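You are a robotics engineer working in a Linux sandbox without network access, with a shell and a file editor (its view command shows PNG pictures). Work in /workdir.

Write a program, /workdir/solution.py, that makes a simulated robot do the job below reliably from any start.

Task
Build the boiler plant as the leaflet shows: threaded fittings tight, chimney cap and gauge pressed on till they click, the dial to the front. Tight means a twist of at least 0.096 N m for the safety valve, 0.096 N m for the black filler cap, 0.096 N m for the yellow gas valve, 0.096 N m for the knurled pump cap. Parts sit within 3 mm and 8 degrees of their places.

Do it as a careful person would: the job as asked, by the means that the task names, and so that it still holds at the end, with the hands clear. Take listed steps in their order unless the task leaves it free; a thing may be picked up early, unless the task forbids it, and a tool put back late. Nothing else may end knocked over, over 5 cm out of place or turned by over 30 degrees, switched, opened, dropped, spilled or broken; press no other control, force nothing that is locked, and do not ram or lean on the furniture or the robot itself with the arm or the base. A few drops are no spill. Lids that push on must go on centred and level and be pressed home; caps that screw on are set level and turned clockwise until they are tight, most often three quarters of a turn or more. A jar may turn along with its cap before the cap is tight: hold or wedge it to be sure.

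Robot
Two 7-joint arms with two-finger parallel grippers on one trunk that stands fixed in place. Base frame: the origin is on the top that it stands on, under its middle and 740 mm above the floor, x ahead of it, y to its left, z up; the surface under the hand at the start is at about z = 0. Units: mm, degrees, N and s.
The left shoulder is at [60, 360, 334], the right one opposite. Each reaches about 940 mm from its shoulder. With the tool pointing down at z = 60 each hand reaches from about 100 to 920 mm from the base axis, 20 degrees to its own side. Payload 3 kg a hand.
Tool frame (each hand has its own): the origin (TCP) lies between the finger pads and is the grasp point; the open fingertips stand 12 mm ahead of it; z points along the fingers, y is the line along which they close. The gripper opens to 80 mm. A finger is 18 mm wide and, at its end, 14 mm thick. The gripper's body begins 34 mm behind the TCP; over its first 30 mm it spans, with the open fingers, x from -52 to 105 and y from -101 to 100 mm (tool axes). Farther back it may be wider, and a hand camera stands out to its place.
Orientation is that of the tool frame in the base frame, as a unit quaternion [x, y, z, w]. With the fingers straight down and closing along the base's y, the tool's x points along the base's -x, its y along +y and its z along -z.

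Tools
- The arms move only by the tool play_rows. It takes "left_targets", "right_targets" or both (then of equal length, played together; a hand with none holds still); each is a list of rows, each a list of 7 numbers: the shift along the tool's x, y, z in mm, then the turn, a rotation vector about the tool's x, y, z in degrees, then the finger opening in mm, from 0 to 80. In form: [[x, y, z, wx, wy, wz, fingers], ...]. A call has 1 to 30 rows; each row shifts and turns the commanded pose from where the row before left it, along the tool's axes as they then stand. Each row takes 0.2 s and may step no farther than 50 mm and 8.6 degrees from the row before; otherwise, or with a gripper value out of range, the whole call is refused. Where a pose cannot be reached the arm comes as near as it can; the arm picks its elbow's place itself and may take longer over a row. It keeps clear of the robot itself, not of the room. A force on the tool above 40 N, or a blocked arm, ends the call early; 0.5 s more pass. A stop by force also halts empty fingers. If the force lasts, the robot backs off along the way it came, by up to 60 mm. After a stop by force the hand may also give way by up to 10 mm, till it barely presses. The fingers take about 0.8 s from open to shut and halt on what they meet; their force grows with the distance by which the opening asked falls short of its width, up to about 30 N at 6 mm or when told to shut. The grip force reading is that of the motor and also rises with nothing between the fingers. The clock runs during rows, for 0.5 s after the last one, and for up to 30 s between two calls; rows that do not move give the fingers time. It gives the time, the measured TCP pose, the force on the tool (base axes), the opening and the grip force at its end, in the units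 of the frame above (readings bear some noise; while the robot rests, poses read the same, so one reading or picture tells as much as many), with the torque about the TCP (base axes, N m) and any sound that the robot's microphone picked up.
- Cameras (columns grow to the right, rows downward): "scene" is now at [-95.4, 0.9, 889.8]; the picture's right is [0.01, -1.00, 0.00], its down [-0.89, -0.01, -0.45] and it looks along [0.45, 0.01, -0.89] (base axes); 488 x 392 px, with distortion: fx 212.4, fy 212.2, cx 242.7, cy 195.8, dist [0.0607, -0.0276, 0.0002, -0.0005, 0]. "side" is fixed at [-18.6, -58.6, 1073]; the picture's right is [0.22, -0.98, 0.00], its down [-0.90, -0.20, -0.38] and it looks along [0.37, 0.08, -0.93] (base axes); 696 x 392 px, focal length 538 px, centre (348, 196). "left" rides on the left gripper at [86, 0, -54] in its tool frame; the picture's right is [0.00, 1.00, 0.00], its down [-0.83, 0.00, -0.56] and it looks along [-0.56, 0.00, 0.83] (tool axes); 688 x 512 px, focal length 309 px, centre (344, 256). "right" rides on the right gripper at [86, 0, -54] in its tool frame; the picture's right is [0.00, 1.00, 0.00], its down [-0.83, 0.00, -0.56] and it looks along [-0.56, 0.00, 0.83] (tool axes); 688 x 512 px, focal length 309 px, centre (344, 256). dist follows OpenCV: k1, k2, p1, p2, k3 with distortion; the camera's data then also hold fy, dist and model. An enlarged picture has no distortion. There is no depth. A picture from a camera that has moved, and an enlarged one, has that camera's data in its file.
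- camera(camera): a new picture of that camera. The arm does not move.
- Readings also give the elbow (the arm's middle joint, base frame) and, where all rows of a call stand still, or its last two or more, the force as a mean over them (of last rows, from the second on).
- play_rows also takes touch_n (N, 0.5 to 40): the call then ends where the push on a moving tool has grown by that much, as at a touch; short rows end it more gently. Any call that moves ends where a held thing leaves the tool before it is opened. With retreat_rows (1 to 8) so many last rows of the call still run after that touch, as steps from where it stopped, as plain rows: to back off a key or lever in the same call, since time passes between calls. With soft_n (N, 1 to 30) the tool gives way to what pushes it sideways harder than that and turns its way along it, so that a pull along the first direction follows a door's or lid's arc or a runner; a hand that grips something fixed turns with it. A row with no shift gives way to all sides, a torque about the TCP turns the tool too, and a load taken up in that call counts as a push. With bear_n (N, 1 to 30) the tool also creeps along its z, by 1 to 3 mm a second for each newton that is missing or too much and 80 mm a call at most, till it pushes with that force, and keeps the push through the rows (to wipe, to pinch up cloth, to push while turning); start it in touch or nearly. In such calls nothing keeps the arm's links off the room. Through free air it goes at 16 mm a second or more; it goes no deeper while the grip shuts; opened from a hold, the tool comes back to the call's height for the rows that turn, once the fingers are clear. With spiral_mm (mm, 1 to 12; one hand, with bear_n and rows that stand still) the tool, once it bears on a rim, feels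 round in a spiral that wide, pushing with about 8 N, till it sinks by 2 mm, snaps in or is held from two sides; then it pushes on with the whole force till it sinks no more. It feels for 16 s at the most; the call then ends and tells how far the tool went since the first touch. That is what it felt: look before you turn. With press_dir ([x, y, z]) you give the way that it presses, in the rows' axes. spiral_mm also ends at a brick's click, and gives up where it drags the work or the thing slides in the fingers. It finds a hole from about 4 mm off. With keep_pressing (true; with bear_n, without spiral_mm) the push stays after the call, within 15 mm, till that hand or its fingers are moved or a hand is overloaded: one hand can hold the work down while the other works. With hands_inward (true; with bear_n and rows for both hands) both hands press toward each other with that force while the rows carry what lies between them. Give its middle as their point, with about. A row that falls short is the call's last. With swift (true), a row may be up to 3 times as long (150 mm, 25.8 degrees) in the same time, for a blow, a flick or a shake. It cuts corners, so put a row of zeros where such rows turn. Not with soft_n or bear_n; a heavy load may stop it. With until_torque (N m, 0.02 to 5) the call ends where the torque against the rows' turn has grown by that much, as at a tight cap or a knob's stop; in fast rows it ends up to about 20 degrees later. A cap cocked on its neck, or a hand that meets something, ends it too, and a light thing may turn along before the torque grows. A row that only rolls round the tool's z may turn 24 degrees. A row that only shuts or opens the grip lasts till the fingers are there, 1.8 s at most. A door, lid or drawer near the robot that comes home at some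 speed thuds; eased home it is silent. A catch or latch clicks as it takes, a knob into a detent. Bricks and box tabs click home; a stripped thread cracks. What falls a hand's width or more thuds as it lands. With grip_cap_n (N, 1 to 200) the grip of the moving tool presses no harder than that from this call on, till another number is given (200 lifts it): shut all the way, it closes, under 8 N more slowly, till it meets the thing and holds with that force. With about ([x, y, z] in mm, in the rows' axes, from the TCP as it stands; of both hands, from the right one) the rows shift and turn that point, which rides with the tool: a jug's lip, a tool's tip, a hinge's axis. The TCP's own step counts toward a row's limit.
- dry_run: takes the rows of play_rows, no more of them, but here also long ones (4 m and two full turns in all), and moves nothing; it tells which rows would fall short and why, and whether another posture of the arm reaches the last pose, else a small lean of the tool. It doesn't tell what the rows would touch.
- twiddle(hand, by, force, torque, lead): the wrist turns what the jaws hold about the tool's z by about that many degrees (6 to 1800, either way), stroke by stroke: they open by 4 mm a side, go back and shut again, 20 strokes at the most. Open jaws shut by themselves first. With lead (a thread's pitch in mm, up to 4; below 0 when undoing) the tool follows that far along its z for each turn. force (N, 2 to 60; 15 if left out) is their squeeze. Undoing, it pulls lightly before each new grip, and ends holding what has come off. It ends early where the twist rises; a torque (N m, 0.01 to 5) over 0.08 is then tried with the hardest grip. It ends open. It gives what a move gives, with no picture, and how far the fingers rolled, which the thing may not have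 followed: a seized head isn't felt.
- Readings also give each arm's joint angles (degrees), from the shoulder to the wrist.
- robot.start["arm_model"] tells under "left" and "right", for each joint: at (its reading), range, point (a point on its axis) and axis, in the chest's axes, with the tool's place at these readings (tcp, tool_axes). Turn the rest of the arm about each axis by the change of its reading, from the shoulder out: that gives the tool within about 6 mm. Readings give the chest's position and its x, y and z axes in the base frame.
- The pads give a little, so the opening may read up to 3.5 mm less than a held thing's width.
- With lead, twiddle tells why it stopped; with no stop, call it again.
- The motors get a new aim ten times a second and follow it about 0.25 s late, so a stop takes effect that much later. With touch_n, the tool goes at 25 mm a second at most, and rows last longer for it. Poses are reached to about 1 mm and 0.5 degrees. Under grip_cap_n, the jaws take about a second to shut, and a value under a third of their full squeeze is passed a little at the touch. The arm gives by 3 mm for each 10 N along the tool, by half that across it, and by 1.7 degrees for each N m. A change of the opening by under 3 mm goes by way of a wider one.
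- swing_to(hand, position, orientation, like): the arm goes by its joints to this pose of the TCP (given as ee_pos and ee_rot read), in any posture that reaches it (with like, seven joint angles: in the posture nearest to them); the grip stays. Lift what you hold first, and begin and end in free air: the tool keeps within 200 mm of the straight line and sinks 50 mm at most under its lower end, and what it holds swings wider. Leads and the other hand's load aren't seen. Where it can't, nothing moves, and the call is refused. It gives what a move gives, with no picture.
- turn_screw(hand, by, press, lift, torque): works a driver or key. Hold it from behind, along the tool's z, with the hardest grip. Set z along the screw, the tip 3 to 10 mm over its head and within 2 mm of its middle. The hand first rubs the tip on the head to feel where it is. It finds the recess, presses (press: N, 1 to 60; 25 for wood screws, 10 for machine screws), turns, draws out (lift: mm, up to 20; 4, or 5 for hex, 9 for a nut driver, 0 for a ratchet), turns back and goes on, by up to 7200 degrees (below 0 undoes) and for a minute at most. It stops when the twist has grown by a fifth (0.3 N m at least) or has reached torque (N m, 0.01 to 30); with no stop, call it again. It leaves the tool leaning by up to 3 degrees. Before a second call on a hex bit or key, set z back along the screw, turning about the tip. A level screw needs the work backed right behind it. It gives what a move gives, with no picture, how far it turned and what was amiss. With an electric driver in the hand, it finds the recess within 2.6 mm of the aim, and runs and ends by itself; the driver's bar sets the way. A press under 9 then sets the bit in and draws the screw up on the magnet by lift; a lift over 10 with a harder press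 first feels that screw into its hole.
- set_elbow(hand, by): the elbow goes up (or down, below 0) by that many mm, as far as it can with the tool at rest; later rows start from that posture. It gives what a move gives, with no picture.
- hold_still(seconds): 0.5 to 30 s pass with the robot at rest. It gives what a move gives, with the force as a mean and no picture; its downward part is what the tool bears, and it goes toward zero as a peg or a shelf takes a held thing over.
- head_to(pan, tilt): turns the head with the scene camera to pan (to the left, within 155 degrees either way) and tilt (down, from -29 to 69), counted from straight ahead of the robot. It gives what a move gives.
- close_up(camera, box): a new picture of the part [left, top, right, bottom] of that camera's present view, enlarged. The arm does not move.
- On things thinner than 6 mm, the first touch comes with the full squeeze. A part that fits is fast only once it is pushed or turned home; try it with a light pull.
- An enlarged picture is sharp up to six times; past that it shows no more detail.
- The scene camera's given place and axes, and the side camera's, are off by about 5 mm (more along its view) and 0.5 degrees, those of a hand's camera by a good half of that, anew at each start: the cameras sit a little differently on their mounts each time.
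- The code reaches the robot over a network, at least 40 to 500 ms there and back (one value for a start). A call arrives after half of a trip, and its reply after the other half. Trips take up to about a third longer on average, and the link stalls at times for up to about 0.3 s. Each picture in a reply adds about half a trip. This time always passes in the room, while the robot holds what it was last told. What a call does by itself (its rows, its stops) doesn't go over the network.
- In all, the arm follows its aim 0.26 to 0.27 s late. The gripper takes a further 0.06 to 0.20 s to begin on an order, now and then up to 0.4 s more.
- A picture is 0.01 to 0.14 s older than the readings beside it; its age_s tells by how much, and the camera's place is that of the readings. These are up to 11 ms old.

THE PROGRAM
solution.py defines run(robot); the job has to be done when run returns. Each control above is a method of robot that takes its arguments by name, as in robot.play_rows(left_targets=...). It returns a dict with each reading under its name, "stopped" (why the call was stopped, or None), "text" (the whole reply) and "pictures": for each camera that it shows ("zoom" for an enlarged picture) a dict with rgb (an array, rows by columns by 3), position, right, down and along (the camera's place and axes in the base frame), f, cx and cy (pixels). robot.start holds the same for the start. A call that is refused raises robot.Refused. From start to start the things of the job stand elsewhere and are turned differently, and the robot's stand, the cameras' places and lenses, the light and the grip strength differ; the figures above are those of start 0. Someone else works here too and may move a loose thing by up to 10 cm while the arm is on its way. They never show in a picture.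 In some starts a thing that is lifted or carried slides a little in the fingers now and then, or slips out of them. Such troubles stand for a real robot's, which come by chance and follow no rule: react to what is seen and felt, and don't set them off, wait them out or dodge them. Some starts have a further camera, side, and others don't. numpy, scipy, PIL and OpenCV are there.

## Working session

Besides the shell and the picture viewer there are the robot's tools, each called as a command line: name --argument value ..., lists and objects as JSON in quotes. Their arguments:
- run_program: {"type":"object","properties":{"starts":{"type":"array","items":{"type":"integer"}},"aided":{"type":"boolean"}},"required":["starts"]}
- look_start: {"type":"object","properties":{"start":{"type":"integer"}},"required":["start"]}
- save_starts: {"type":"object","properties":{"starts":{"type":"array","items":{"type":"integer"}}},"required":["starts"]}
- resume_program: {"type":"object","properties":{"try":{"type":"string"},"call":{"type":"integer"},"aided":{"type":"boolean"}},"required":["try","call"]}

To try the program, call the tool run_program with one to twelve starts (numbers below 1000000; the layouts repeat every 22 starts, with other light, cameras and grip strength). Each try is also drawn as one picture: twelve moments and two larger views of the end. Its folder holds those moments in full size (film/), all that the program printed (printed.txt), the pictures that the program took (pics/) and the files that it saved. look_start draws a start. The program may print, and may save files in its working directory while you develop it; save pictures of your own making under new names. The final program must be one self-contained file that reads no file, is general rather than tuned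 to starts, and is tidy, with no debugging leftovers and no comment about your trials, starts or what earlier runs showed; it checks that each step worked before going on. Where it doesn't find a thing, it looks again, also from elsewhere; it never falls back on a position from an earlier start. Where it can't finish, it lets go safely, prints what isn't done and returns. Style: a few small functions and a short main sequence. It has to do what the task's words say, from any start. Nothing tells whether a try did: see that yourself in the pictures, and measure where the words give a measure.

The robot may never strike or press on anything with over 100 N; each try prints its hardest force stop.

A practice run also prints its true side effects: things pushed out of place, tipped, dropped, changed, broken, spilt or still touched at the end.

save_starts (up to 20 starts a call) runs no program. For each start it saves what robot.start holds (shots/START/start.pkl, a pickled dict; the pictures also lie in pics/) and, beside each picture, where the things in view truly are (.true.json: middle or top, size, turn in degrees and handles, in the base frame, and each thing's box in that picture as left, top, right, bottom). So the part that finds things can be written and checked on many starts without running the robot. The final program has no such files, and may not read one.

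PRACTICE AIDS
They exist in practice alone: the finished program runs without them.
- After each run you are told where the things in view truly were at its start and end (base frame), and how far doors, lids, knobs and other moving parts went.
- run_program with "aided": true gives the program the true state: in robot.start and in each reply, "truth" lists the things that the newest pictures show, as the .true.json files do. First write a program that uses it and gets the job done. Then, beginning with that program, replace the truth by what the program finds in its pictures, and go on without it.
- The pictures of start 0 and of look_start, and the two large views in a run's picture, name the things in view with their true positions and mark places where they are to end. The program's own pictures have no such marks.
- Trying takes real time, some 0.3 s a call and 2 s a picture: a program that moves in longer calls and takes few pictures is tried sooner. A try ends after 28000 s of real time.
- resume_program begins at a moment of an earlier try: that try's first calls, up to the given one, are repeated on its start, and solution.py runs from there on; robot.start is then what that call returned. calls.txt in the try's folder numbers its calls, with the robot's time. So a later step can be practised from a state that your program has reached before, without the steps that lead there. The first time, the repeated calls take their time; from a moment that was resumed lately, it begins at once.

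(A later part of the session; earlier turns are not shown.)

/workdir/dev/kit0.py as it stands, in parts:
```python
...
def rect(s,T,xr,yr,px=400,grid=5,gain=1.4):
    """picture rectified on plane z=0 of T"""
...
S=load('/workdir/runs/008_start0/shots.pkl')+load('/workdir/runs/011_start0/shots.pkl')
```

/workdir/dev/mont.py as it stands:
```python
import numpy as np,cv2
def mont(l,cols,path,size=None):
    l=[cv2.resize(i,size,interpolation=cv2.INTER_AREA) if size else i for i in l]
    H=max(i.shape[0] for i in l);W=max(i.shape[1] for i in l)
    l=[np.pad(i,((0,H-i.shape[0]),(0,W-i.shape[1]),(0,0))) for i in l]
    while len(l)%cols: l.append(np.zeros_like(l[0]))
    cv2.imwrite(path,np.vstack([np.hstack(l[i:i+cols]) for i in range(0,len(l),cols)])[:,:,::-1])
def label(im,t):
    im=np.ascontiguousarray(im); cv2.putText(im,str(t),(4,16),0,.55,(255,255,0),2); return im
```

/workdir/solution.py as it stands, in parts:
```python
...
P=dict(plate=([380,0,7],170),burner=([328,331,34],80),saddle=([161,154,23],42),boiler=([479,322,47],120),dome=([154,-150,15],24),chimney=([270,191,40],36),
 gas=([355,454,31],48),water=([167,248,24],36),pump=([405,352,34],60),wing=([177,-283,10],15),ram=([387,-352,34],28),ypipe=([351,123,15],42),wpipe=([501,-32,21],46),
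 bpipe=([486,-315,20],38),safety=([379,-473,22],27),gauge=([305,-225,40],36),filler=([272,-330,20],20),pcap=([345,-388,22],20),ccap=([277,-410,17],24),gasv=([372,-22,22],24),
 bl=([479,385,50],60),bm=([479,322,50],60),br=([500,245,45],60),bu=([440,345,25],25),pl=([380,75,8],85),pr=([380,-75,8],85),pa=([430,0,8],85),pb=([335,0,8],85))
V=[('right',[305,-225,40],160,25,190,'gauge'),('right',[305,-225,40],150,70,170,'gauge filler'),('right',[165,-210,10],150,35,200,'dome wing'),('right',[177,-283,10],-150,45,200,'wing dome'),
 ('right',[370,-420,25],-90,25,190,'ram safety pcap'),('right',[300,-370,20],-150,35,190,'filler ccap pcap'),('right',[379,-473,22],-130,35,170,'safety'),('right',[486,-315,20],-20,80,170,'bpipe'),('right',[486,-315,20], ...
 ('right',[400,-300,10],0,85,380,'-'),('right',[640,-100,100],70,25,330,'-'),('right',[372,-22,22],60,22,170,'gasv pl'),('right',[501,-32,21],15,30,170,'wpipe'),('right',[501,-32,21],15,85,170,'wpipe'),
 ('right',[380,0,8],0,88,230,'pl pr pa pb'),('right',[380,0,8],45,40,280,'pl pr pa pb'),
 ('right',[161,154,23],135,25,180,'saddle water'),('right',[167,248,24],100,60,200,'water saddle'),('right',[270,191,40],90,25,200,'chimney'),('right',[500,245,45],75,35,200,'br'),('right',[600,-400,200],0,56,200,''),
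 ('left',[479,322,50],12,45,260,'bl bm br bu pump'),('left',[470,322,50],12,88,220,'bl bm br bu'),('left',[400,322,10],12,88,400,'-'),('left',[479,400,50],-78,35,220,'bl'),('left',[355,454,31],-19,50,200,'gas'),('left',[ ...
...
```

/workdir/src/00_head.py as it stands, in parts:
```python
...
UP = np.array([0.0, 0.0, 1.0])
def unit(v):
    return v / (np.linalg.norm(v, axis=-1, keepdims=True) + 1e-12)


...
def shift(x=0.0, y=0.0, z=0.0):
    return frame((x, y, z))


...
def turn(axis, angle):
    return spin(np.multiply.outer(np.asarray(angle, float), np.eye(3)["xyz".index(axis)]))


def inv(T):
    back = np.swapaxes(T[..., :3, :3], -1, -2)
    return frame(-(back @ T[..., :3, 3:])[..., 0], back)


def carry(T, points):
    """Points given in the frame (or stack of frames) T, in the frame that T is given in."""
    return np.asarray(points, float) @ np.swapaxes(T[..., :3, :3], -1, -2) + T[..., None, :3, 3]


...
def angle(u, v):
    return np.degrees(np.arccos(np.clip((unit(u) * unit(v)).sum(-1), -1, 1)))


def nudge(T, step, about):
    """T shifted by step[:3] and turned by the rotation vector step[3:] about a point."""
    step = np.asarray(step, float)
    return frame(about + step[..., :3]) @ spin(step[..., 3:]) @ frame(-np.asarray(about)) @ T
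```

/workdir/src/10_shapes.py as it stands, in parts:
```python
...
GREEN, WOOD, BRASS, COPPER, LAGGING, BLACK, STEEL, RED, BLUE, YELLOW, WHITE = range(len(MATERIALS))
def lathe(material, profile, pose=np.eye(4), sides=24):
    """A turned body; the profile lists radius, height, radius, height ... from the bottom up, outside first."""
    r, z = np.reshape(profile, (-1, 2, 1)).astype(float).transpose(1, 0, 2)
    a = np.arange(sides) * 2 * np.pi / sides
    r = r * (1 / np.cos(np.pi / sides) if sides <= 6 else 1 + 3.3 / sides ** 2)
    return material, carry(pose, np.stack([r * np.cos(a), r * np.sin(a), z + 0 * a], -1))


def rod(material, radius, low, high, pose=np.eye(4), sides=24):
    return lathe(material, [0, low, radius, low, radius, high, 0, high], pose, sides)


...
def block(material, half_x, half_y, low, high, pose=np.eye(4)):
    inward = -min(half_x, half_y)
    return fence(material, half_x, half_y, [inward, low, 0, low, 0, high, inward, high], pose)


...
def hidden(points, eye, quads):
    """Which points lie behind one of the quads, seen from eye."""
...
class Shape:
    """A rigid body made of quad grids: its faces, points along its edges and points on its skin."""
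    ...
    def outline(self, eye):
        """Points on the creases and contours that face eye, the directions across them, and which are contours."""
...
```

View /workdir/tmp/a.png

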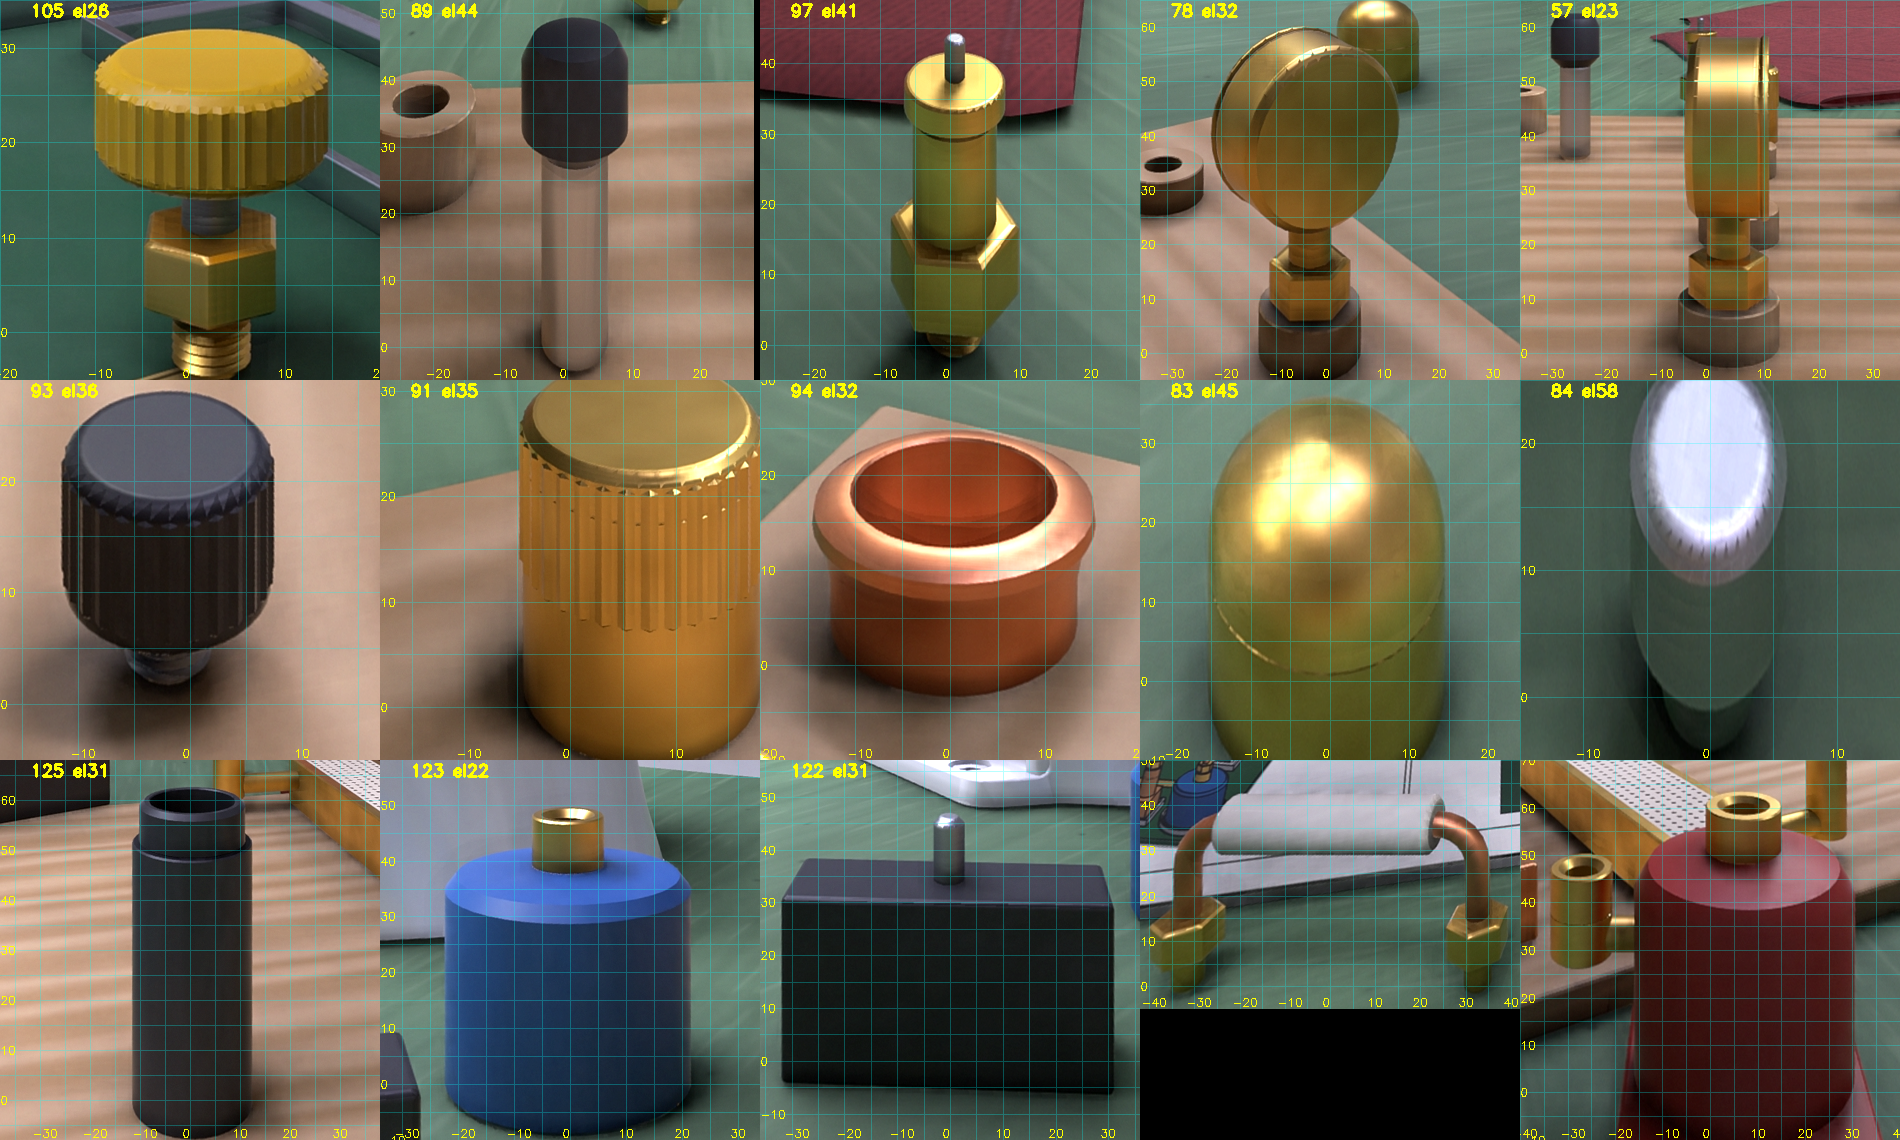

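View /workdir/tmp/b.png

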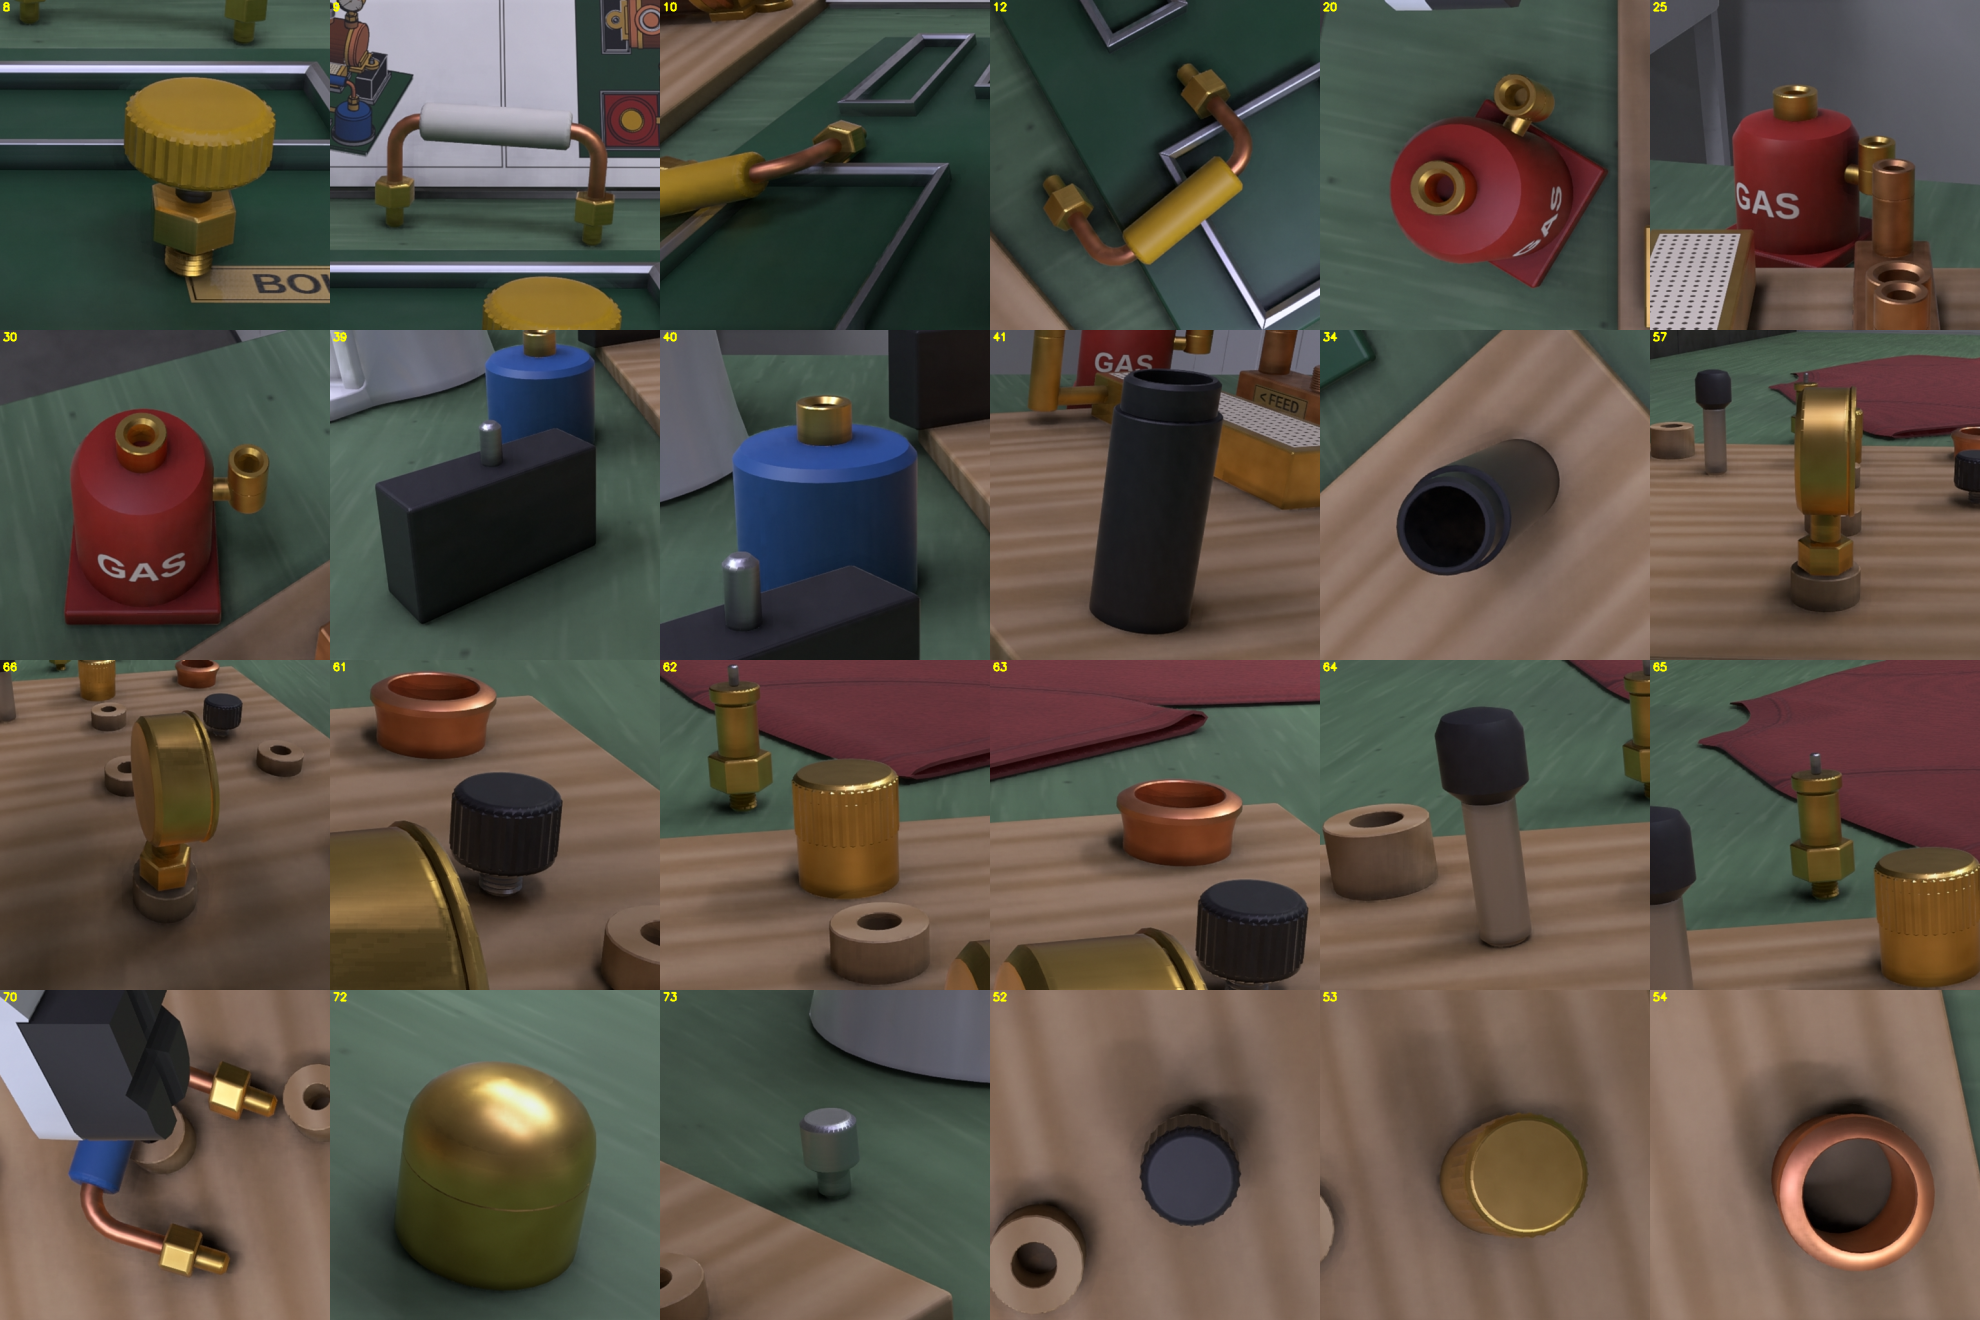

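```bash
cd /workdir; rm tmp/a.png tmp/b.png; python3 -c "
exec(open('dev/kit0.py').read())
PL=shift(380,0,0)@turn('z',-90); B=shift(479,322,10)@turn('z',-78)
a=rect(S[111],PL@shift(z=14),(-145,145),(-95,95),1000,5,1.2)[:,:1000]
b=rect(S[14],B@shift(z=68),(-120,120),(-55,45),1000,5,1.2)[:,:1000]
c=rect(S[128],B@shift(y=11)@turn('x',90),(-120,120),(-5,85),1000,5,1.2)[:,:1000]
d=rect(S[18],shift(405,352,58)@turn('z',-78),(-60,60),(-20,20),500,5,1.2)
e=rect(S[48],shift(405,352,10)@turn('z',-78)@turn('x',90),(-60,60),(-5,55),500,5,1.4)
f=rect(S[19],shift(328,331,30)@turn('z',-78),(-75,75),(-45,45),500,5,1.2)
g=rect(S[146],shift(328,331,10)@turn('z',-78)@shift(x=-55)@turn('z',-90)@turn('x',90),(-45,45),(-5,55),500,5,1.2)
mont([d,e,f,g],2,'tmp/w.png'); w=cv2.imread('tmp/w.png')[:,:1000,::-1]
mont([np.vstack([a,c]),np.vstack([b,w])],2,'tmp/a.png')
a=rect(S[102],shift(z=10),(200,600),(-500,-100),640,10,1.1)
b=rect(S[139],shift(z=10),(180,600),(120,500),640,10,1.1)
mont([a,b,S[103]['rgb'][::-1,::-1]],3,'tmp/b.png')
"
```

```text
(no output)
```

View /workdir/tmp/a.png

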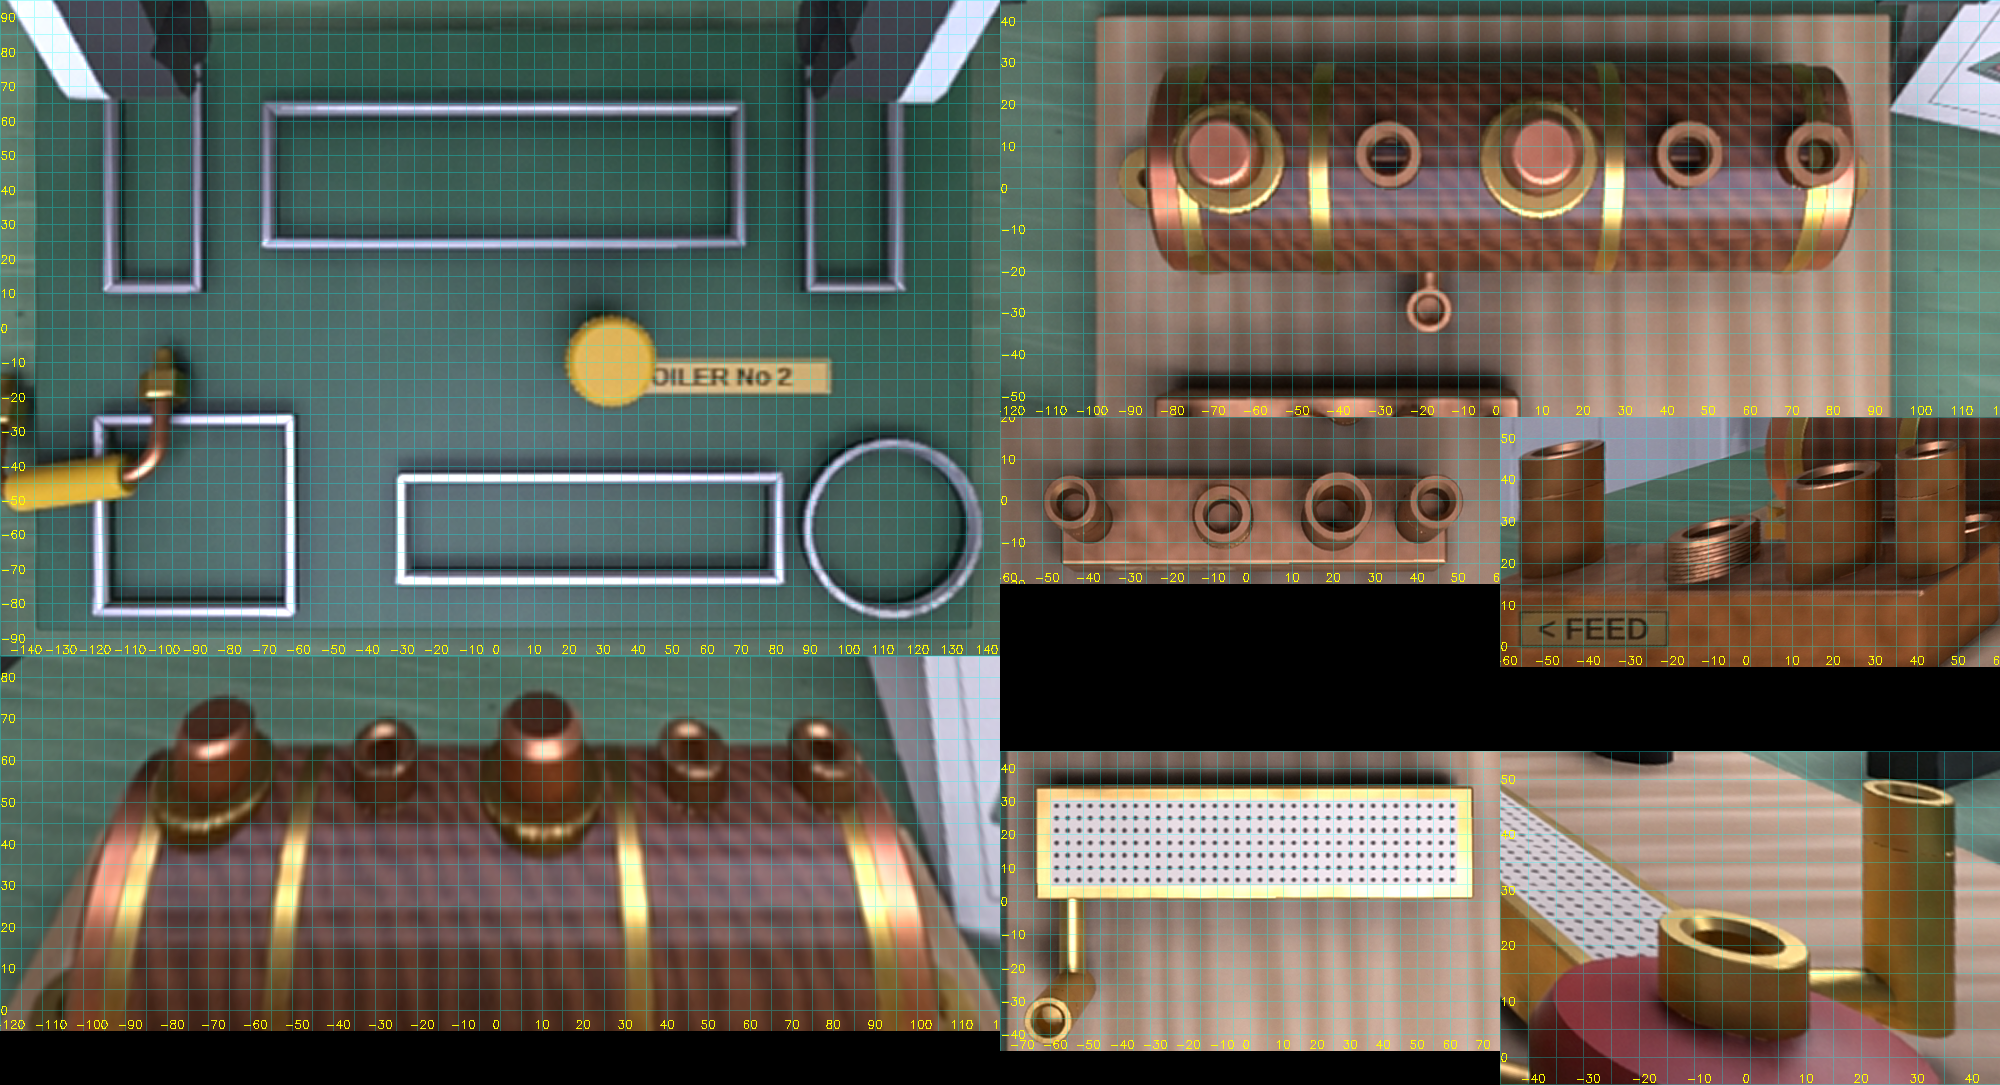

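View /workdir/tmp/b.png

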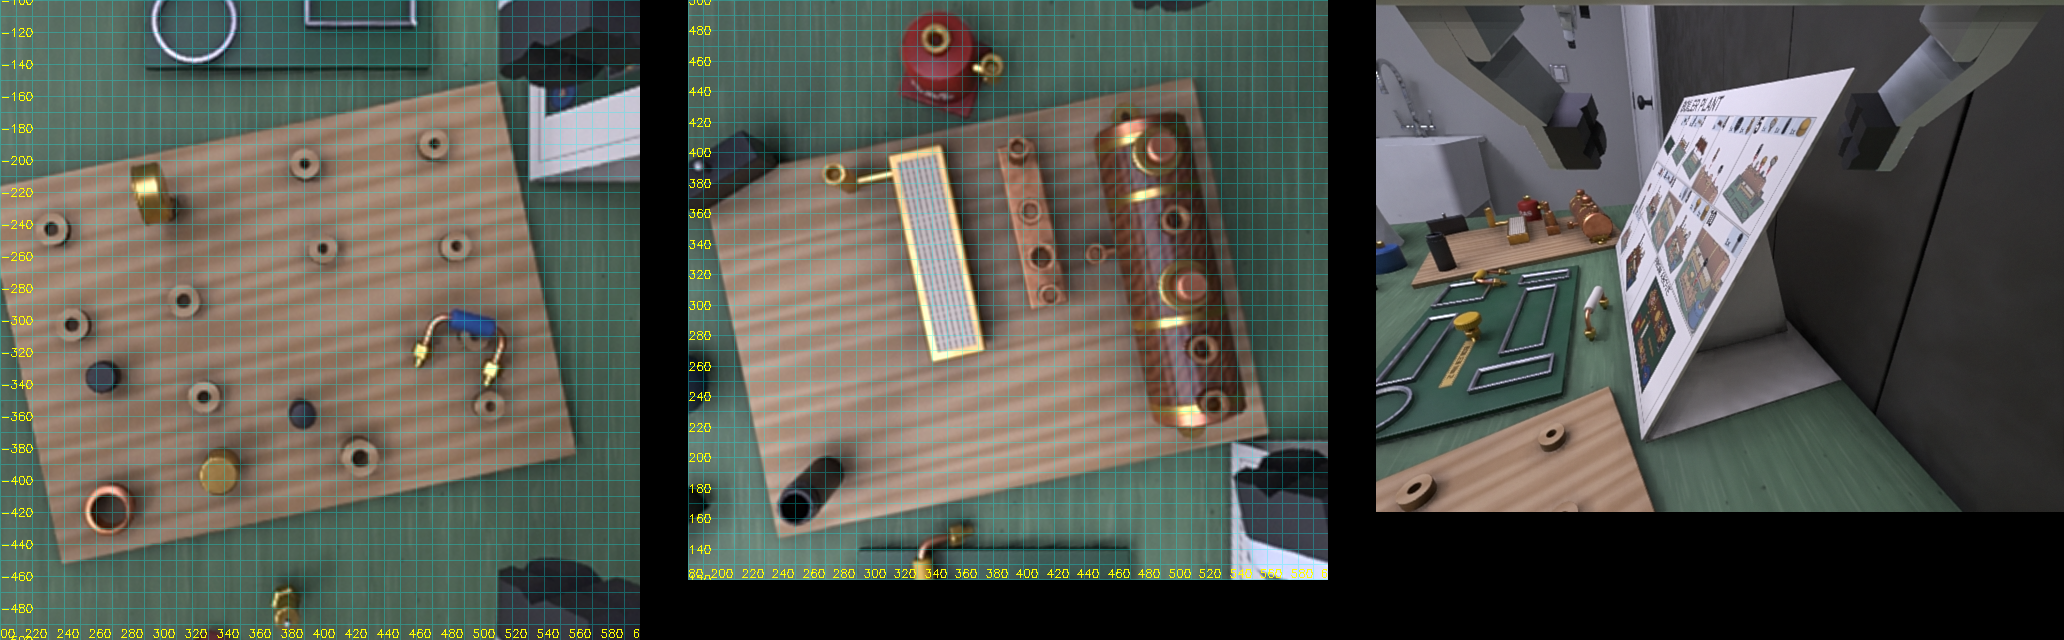

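```bash
cd /workdir
cat > src/30_edges.py <<'EOF'

def edge_peaks(view, points, across, reach):
    """For each outline point, the offsets (mm) and strengths of the picture's four best edges along it."""
    pixel = np.linalg.norm(points.mean(0) - view.eye) / view.f
    step = max(0.8 * pixel, reach / 30)
    t = np.arange(-np.ceil(reach / step) - 2, np.ceil(reach / step) + 3) * step
    sideways = np.cross(across, unit(points - view.eye)) * max(1.5 * pixel, 0.3)
    grid = points[:, None, None] + sideways[:, None, None] * np.array([-1, 0, 1])[:, None, None] + (
        across[:, None, None] * t[:, None])
    uv = view.project(grid.reshape(len(points), -1, 3)).astype("f4")
    tone = cv2.remap(view.tone, uv, None, cv2.INTER_LINEAR, borderMode=cv2.BORDER_REPLICATE)
    tone = tone.reshape(len(points), 3, len(t), 3)
    line = tone.mean(1)
    slope = np.linalg.norm(line[:, 2:] - line[:, :-2], axis=2)
    skew = np.linalg.norm(tone[:, 2, 1:-1] - tone[:, 0, 1:-1], axis=2) * step / np.linalg.norm(sideways[0])
    left, mid, right = slope[:, :-2], slope[:, 1:-1], slope[:, 2:]
    clear = np.maximum(mid - 1.2 * skew[:, 1:-1] - 0.02, 0)
    strength = clear / (clear + 0.12) * (mid > left) * (mid >= right)
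    offset = t[2:-2] + step * np.clip(0.5 * (right - left) / (2 * mid - left - right + 1e-6), -0.5, 0.5)
    best = np.argsort(-strength, axis=1)[:, :4]
    return np.take_along_axis(offset, best, 1), np.take_along_axis(strength, best, 1)


def settle_edges(jacobian, offsets, strengths, weights, stiffness, slack, widths):
    """The parameter step that moves the outline points onto edges, trusting ever nearer ones."""
    step = np.zeros(jacobian.shape[1])
    for width in widths:
        miss = offsets - (jacobian @ step)[:, None]
        like = strengths * np.exp(-0.5 * (miss / width) ** 2)
        share = like / (like.sum(1, keepdims=True) + 0.25) * (weights / width ** 2)[:, None]
        normal = jacobian.T @ (jacobian * share.sum(1)[:, None]) + stiffness
        step = np.linalg.solve(normal, jacobian.T @ (share * offsets).sum(1) + stiffness @ slack)
    return step, like.max(1)

EOF
cat > dev/dims.py <<'EOF'
exec(open('/workdir/dev/kit0.py').read()); exec(open('/workdir/src/30_edges.py').read())
class DV:
    def __init__(v,s):
        v.s=s; v.eye=s['P'].copy(); v.R=s['R']; v.f=s['f']; v.c=np.array([s['cx']-.5,s['cy']-.5])
        v.tone=cv2.GaussianBlur(np.log(s['rgb'].astype('f4')+25),(0,0),.7)
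    def project(v,P): d=(P-v.eye)@v.R; return d[...,:2]/d[...,2:]*v.f+v.c
    def free(v,P):
        d=(P-v.eye)@v.R; u=d[:,:2]/d[:,2:]*309+[344,256]; q=v.project(P)
        return (q>4).all(1)&(q<[684,508]).all(1)&~((u[:,1]>325)&(abs(u[:,0]-344)>105))&(u[:,1]<470)
def fitdims(name,fn,T,ids,free=(1,1,.01,.01,.01,1),reach=(3,2,1.2,.8),show=3,sd=1.,px=330,xy=None):
    vals={}
    def V0(n,x=None):
        if x is not None: vals[n]=float(x)
        return vals[n]
    fn(V0); names=list(vals); x0=np.array([vals[n] for n in names]); x=x0.copy()
    mk=lambda x: Shape(*fn(lambda n,_=None: x[names.index(n)]))
    views=[DV(S[i]) for i in ids]; K=len(names); eyes=[v.eye.copy() for v in views]
    keys=sorted({tuple(e.round(0)) for e in eyes}); grp=[keys.index(tuple(e.round(0))) for e in eyes]; G=len(keys); off=np.zeros((G,3)); acc=np.zeros(6)
    for it,rc in enumerate(reach):
        sh=mk(x); idx,al=sh.edge_cuts
        def pts(s): e=s.edges[idx]; return e[:,:3]+(e[:,3:6]-e[:,:3])*al[:,None]
        D=np.stack([(pts(mk(x+np.eye(K)[k]*.01))-pts(sh))/.01 for k in range(K)],2) if K else np.zeros((len(idx),3,0))
        J=[];O=[];W=[];WT=[];keep=[]; c=carry(T,[sh.middle])[0]
        for v,g in zip(views,grp):
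            e=carry(inv(T),[v.eye])[0]; k,p,a,ct=sh.outline(e); P=carry(T,p)
            ok=~hidden(p,e,sh.quads)&v.free(P); k,P,a,ct=k[ok],P[ok],a[ok],ct[ok]; keep.append(P); A=a@T[:3,:3].T
            if not len(k): continue
            o,w=edge_peaks(v,P,A,rc); jo=np.zeros((len(k),3*G)); jo[:,3*g:3*g+3]=-A
            J.append(np.c_[A,np.radians(np.cross(P-c,A)),np.einsum('ni,nik->nk',a,D[k]),jo]); O.append(o); W.append(w); WT.append(np.where(ct,1,.6)*.1)
        J,O,W,WT=map(np.concatenate,(J,O,W,WT))
        st=np.diag(1/np.r_[np.array(free)*5,np.full(K,sd if it or len(reach)==1 else .1),np.full(3*G,.2)]**2)
        step,like=settle_edges(J,O,W,WT,st,np.r_[-acc,x0-x,-off.ravel()],np.geomspace(rc/2,rc/6,12))
        T=nudge(T,step[:6],c); acc+=step[:6]; x+=step[6:6+K]; off+=step[6+K:].reshape(-1,3)
        for v,g,e in zip(views,grp,eyes): v.eye=e+off[g]
    print(name,'support %.2f'%like.mean(),T[:3,3],'yaw %.1f tilt %.1f'%(np.degrees(np.arctan2(T[1,0],T[0,0])),angle(T[:3,2],UP)),'off %.2f'%abs(off).max(),' '.join('%s=%.2f'%(n,v) for n,v in zip(names,x)))
    sh=mk(x); out=[]
    for v,i in list(zip(views,ids))[:show]:
        e=carry(inv(T),[v.eye])[0]; k,p,a,ct=sh.outline(e); q=v.project(carry(T,p[~hidden(p,e,sh.quads)]))
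        lo=np.clip(q.min(0),0,[688,512]); hi=np.clip(q.max(0),0,[688,512]); m=(lo+hi)/2; z=px/((hi-lo).max()*1.08+4)
        M=np.array([[-z,0,px/2+z*m[0]],[0,-z,px/2+z*m[1]]]); im=cv2.convertScaleAbs(cv2.warpAffine(v.s['rgb'],M,(px,px),flags=cv2.INTER_CUBIC),alpha=1.35)
        for u in q@M[:,:2].T+M[:,2]: cv2.circle(im,tuple(int(round(t*8)) for t in u),6,(0,255,255),-1,16,3)
        out.append(label(im,i))
    return out,T
def tags(*n): return [i for i,s in enumerate(S) if s['tag'] in n]
def at(x,y,z,yaw=0): return shift(x,y,z)@turn('z',yaw)
def nut(m,r,lo,hi,pose=np.eye(4),c=.8): return lathe(m,[0,lo,r-c,lo,r,lo+c,r,hi-c,r-c,hi,0,hi],pose,6)
def socket(m,r,lo,hi,hole,depth,pose=np.eye(4),c=1.): return lathe(m,[0,lo,r,lo,r,hi,hole+c,hi,hole,hi-c,hole,hi-depth,0,hi-depth],pose)
EOF
cat > dev/d1.py <<'EOF'
exec(open('/workdir/dev/dims.py').read())
L=[]
def F(*a,**k): o,T=fitdims(*a,show=2,**k); L.extend(o); return T
def best(name,fn,p,ids,yaws=(0,),**k):
    import io,contextlib; r=[]
    for dx in (-3,0,3):
      for dy in (-3,0,3):
       for y in yaws:
        b=io.StringIO()
        with contextlib.redirect_stdout(b): o,T=fitdims(name,lambda V:fn(lambda n,x=None,d={}: d.setdefault((name,n),x)),at(p[0]+dx,p[1]+dy,p[2],y),ids,reach=(4,2),show=0,free=(1,1,.01,.01,.01,3))
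        r.append((float(b.getvalue().split()[2]),T))
    return F(name,fn,max(r,key=lambda t:t[0])[1],ids,reach=(2,1.5,1,.7),free=(1,1,.01,.01,.01,3),**k)
best('gasv',lambda V:[lathe(BRASS,[0,0,3,0,V('rs',4),1,V('rs'),6,0,6]),nut(BRASS,V('rn',6),V('n0',6),V('n1',15)),rod(STEEL,V('rr',3),15,22),
  lathe(YELLOW,[0,V('h0',21),10.5,V('h0'),V('R',12),V('h0')+1,V('R'),V('h1',29),V('r2',10.5),V('h2',30),0,V('h2')])],(371,-24,8),[105,8,4],(0,30))
F('ram',lambda V:[lathe(STEEL,[0,0,V('r0',4),0,V('r',5),1,V('r'),33,0,33]),lathe(BLACK,[0,V('k0',32),5,V('k0'),V('R',8),V('k1',35),V('R'),V('k2',44),V('r2',5),V('k3',47),0,V('k3')])],at(387,-352,10),[89,64,59,68,55])
F('safety',lambda V:[lathe(BRASS,[0,0,3,0,V('rs',4),1,V('rs'),6,0,6]),nut(BRASS,V('rn',8),V('n0',6),V('n1',16)),lathe(BRASS,[V('r',6),16,V('r'),V('c0',34),V('R',7),V('c0'),V('R'),V('c1',37),0,V('c1')]),rod(STEEL,V('rp',1.5),37,V('top',43))],at(379,-473,0,-77+30),[97,90,65,69])
best('filler',lambda V:[lathe(STEEL,[0,0,3,0,V('rs',4),1,V('rs'),6,0,6]),lathe(BLACK,[0,V('h0',6),8.5,V('h0'),V('R',9.5),V('h0')+1,V('R'),V('h1',18.5),V('r2',8),V('h2',20),0,V('h2')])],(270,-332,10),[93,61,58,52,76,81])
best('pcap',lambda V:[lathe(BRASS,[0,0,V('r',11),0,V('r'),V('k',12),V('R',11.3),V('k'),V('R'),V('h1',23),V('r2',10),V('h2',24),0,V('h2')])],(339,-389,10),[91,95,62,53])
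best('ccap',lambda V:[lathe(COPPER,[V('ri',10.5),0,V('r',13),0,V('r'),V('k',9),V('R',15),V('h0',13),V('R'),V('h1',14),V('r2',13),V('h2',16),V('ri'),V('h2'),V('ri'),0])],(274,-412,10),[94,63,54])
F('dome',lambda V:[lathe(BRASS,[0,0,V('R',15),0]+[x for a in np.radians(np.arange(0,91,15)) for x in (V('R')*np.cos(a),V('k',16)+(V('h',30)-V('k'))*np.sin(a))])],at(154,-150,0),[83,72,87])
F('wing',lambda V:[lathe(STEEL,[0,0,2.5,0,V('r',3.5),1,V('r'),V('k',7),5,V('k'),V('R',6),V('k')+1,V('R'),V('h1',18),V('r2',5),V('h',19),0,V('h')])],at(177,-283,0),[73,84,86])
F('chimney',lambda V:[lathe(BLACK,[V('ri',9),0,V('R',12),0,V('R'),V('k',52),V('r',10.5),V('k'),V('r'),V('h1',59),V('r2',9.5),V('h',60),V('ri2',8.5),V('h'),V('ri'),0])],at(270,191,10),[125,41,45,34,37])
F('water',lambda V:[lathe(BLUE,[0,0,V('R',22),0,V('R'),V('k',35),V('r',19),V('h',38),6,V('h2',40)]),socket(BRASS,V('rs',6.5),38,V('top',48),V('hole',3.7),8)],at(167,248,0),[123,40,33,44])
F('saddle',lambda V:[block(BLACK,V('a',10),V('b',30),0,V('h',34)),lathe(STEEL,[V('r',3),34,V('r'),V('h1',44),V('r2',1.5),V('top',46),0,V('top')])],at(161,154,0,131),[122,39,32,36,43])
X=turn('x',90)
best('gauge',lambda V:[rod(BRASS,3.5,0,8),nut(BRASS,V('rn',6.5),V('n0',8),V('n1',16)),rod(BRASS,V('rk',4),16,24),
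   lathe(BRASS,[0,V('b',-7),V('r0',15),V('b'),V('R',16.5),V('b')+1.5,V('R'),V('f0',5),V('R2',17.2),V('f0'),V('R2'),V('f',7),15,V('f'),15,6,0,6],shift(z=V('zc',40))@X)],(305,-221,10),[78,57,66,51,75,80],(-78,102))
mont(L,6,'/workdir/tmp/a.png')
EOF
time python3 dev/d1.py
```

```text
gasv support 0.43 [371.09 -28.55   8.02] yaw -3.2 tilt 0.0 off 0.33 rs=4.05 rn=6.50 n0=6.64 n1=14.09 rr=3.36 h0=21.08 R=11.70 h1=29.40 r2=10.35 h2=30.73
ram support 0.55 [ 386.44 -352.65    9.99] yaw 1.5 tilt 0.0 off 0.44 r0=3.78 r=4.95 k0=30.20 R=7.92 k1=33.16 k2=43.27 r2=6.48 k3=46.23
safety support 0.45 [ 378.28 -473.74    0.04] yaw -46.7 tilt 0.0 off 0.51 rs=3.97 rn=7.95 n0=6.74 n1=17.21 r=5.92 c0=33.19 R=6.91 c1=37.07 rp=1.25 top=42.95
filler support 0.42 [ 267.65 -333.29   10.07] yaw -0.3 tilt 0.0 off 0.29 rs=3.87 h0=6.90 R=9.67 h1=18.79 r2=8.35 h2=20.19
pcap support 0.36 [ 337.98 -390.33   10.04] yaw 8.2 tilt 0.0 off 0.37 r=11.37 k=12.30 R=11.71 h1=22.87 r2=11.50 h2=25.20
ccap support 0.55 [ 270.72 -414.99   10.01] yaw 2.5 tilt 0.0 off 0.35 ri=11.31 r=13.41 k=9.25 R=15.29 h0=12.67 h1=12.68 r2=12.04 h2=14.15
dome support 0.48 [ 152.91 -150.24    0.01] yaw -0.0 tilt 0.0 off 0.30 R=14.93 k=18.31 h=30.13
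wing support 0.43 [ 176.12 -283.26    0.01] yaw -0.1 tilt 0.0 off 0.29 r=3.58 k=7.40 R=6.16 h1=17.86 r2=5.12 h=19.03
chimney support 0.62 [270.48 190.74  10.01] yaw -0.5 tilt 0.0 off 0.34 ri=9.00 R=11.85 k=52.11 r=10.54 h1=58.96 r2=8.53 h=59.87 ri2=8.53
water support 0.43 [166.95 247.77   0.01] yaw -0.7 tilt 0.0 off 0.52 R=21.88 k=35.00 r=19.98 h=37.56 h2=40.00 rs=6.28 top=47.90 hole=3.62
saddle support 0.45 [161.18 153.62  -0.  ] yaw 131.0 tilt 0.0 off 0.28 a=9.75 b=29.55 h=33.93 r=2.92 h1=44.76 r2=1.57 top=46.22
gauge support 0.36 [ 302.75 -228.4    10.05] yaw -77.7 tilt 0.0 off 0.27 rn=7.29 n0=7.92 n1=16.30 rk=3.93 b=-7.06 r0=15.01 R=16.42 f0=5.71 R2=16.91 f=6.37 zc=41.24
real	0m5.526s
user	0m6.892s
sys	0m0.584s
```

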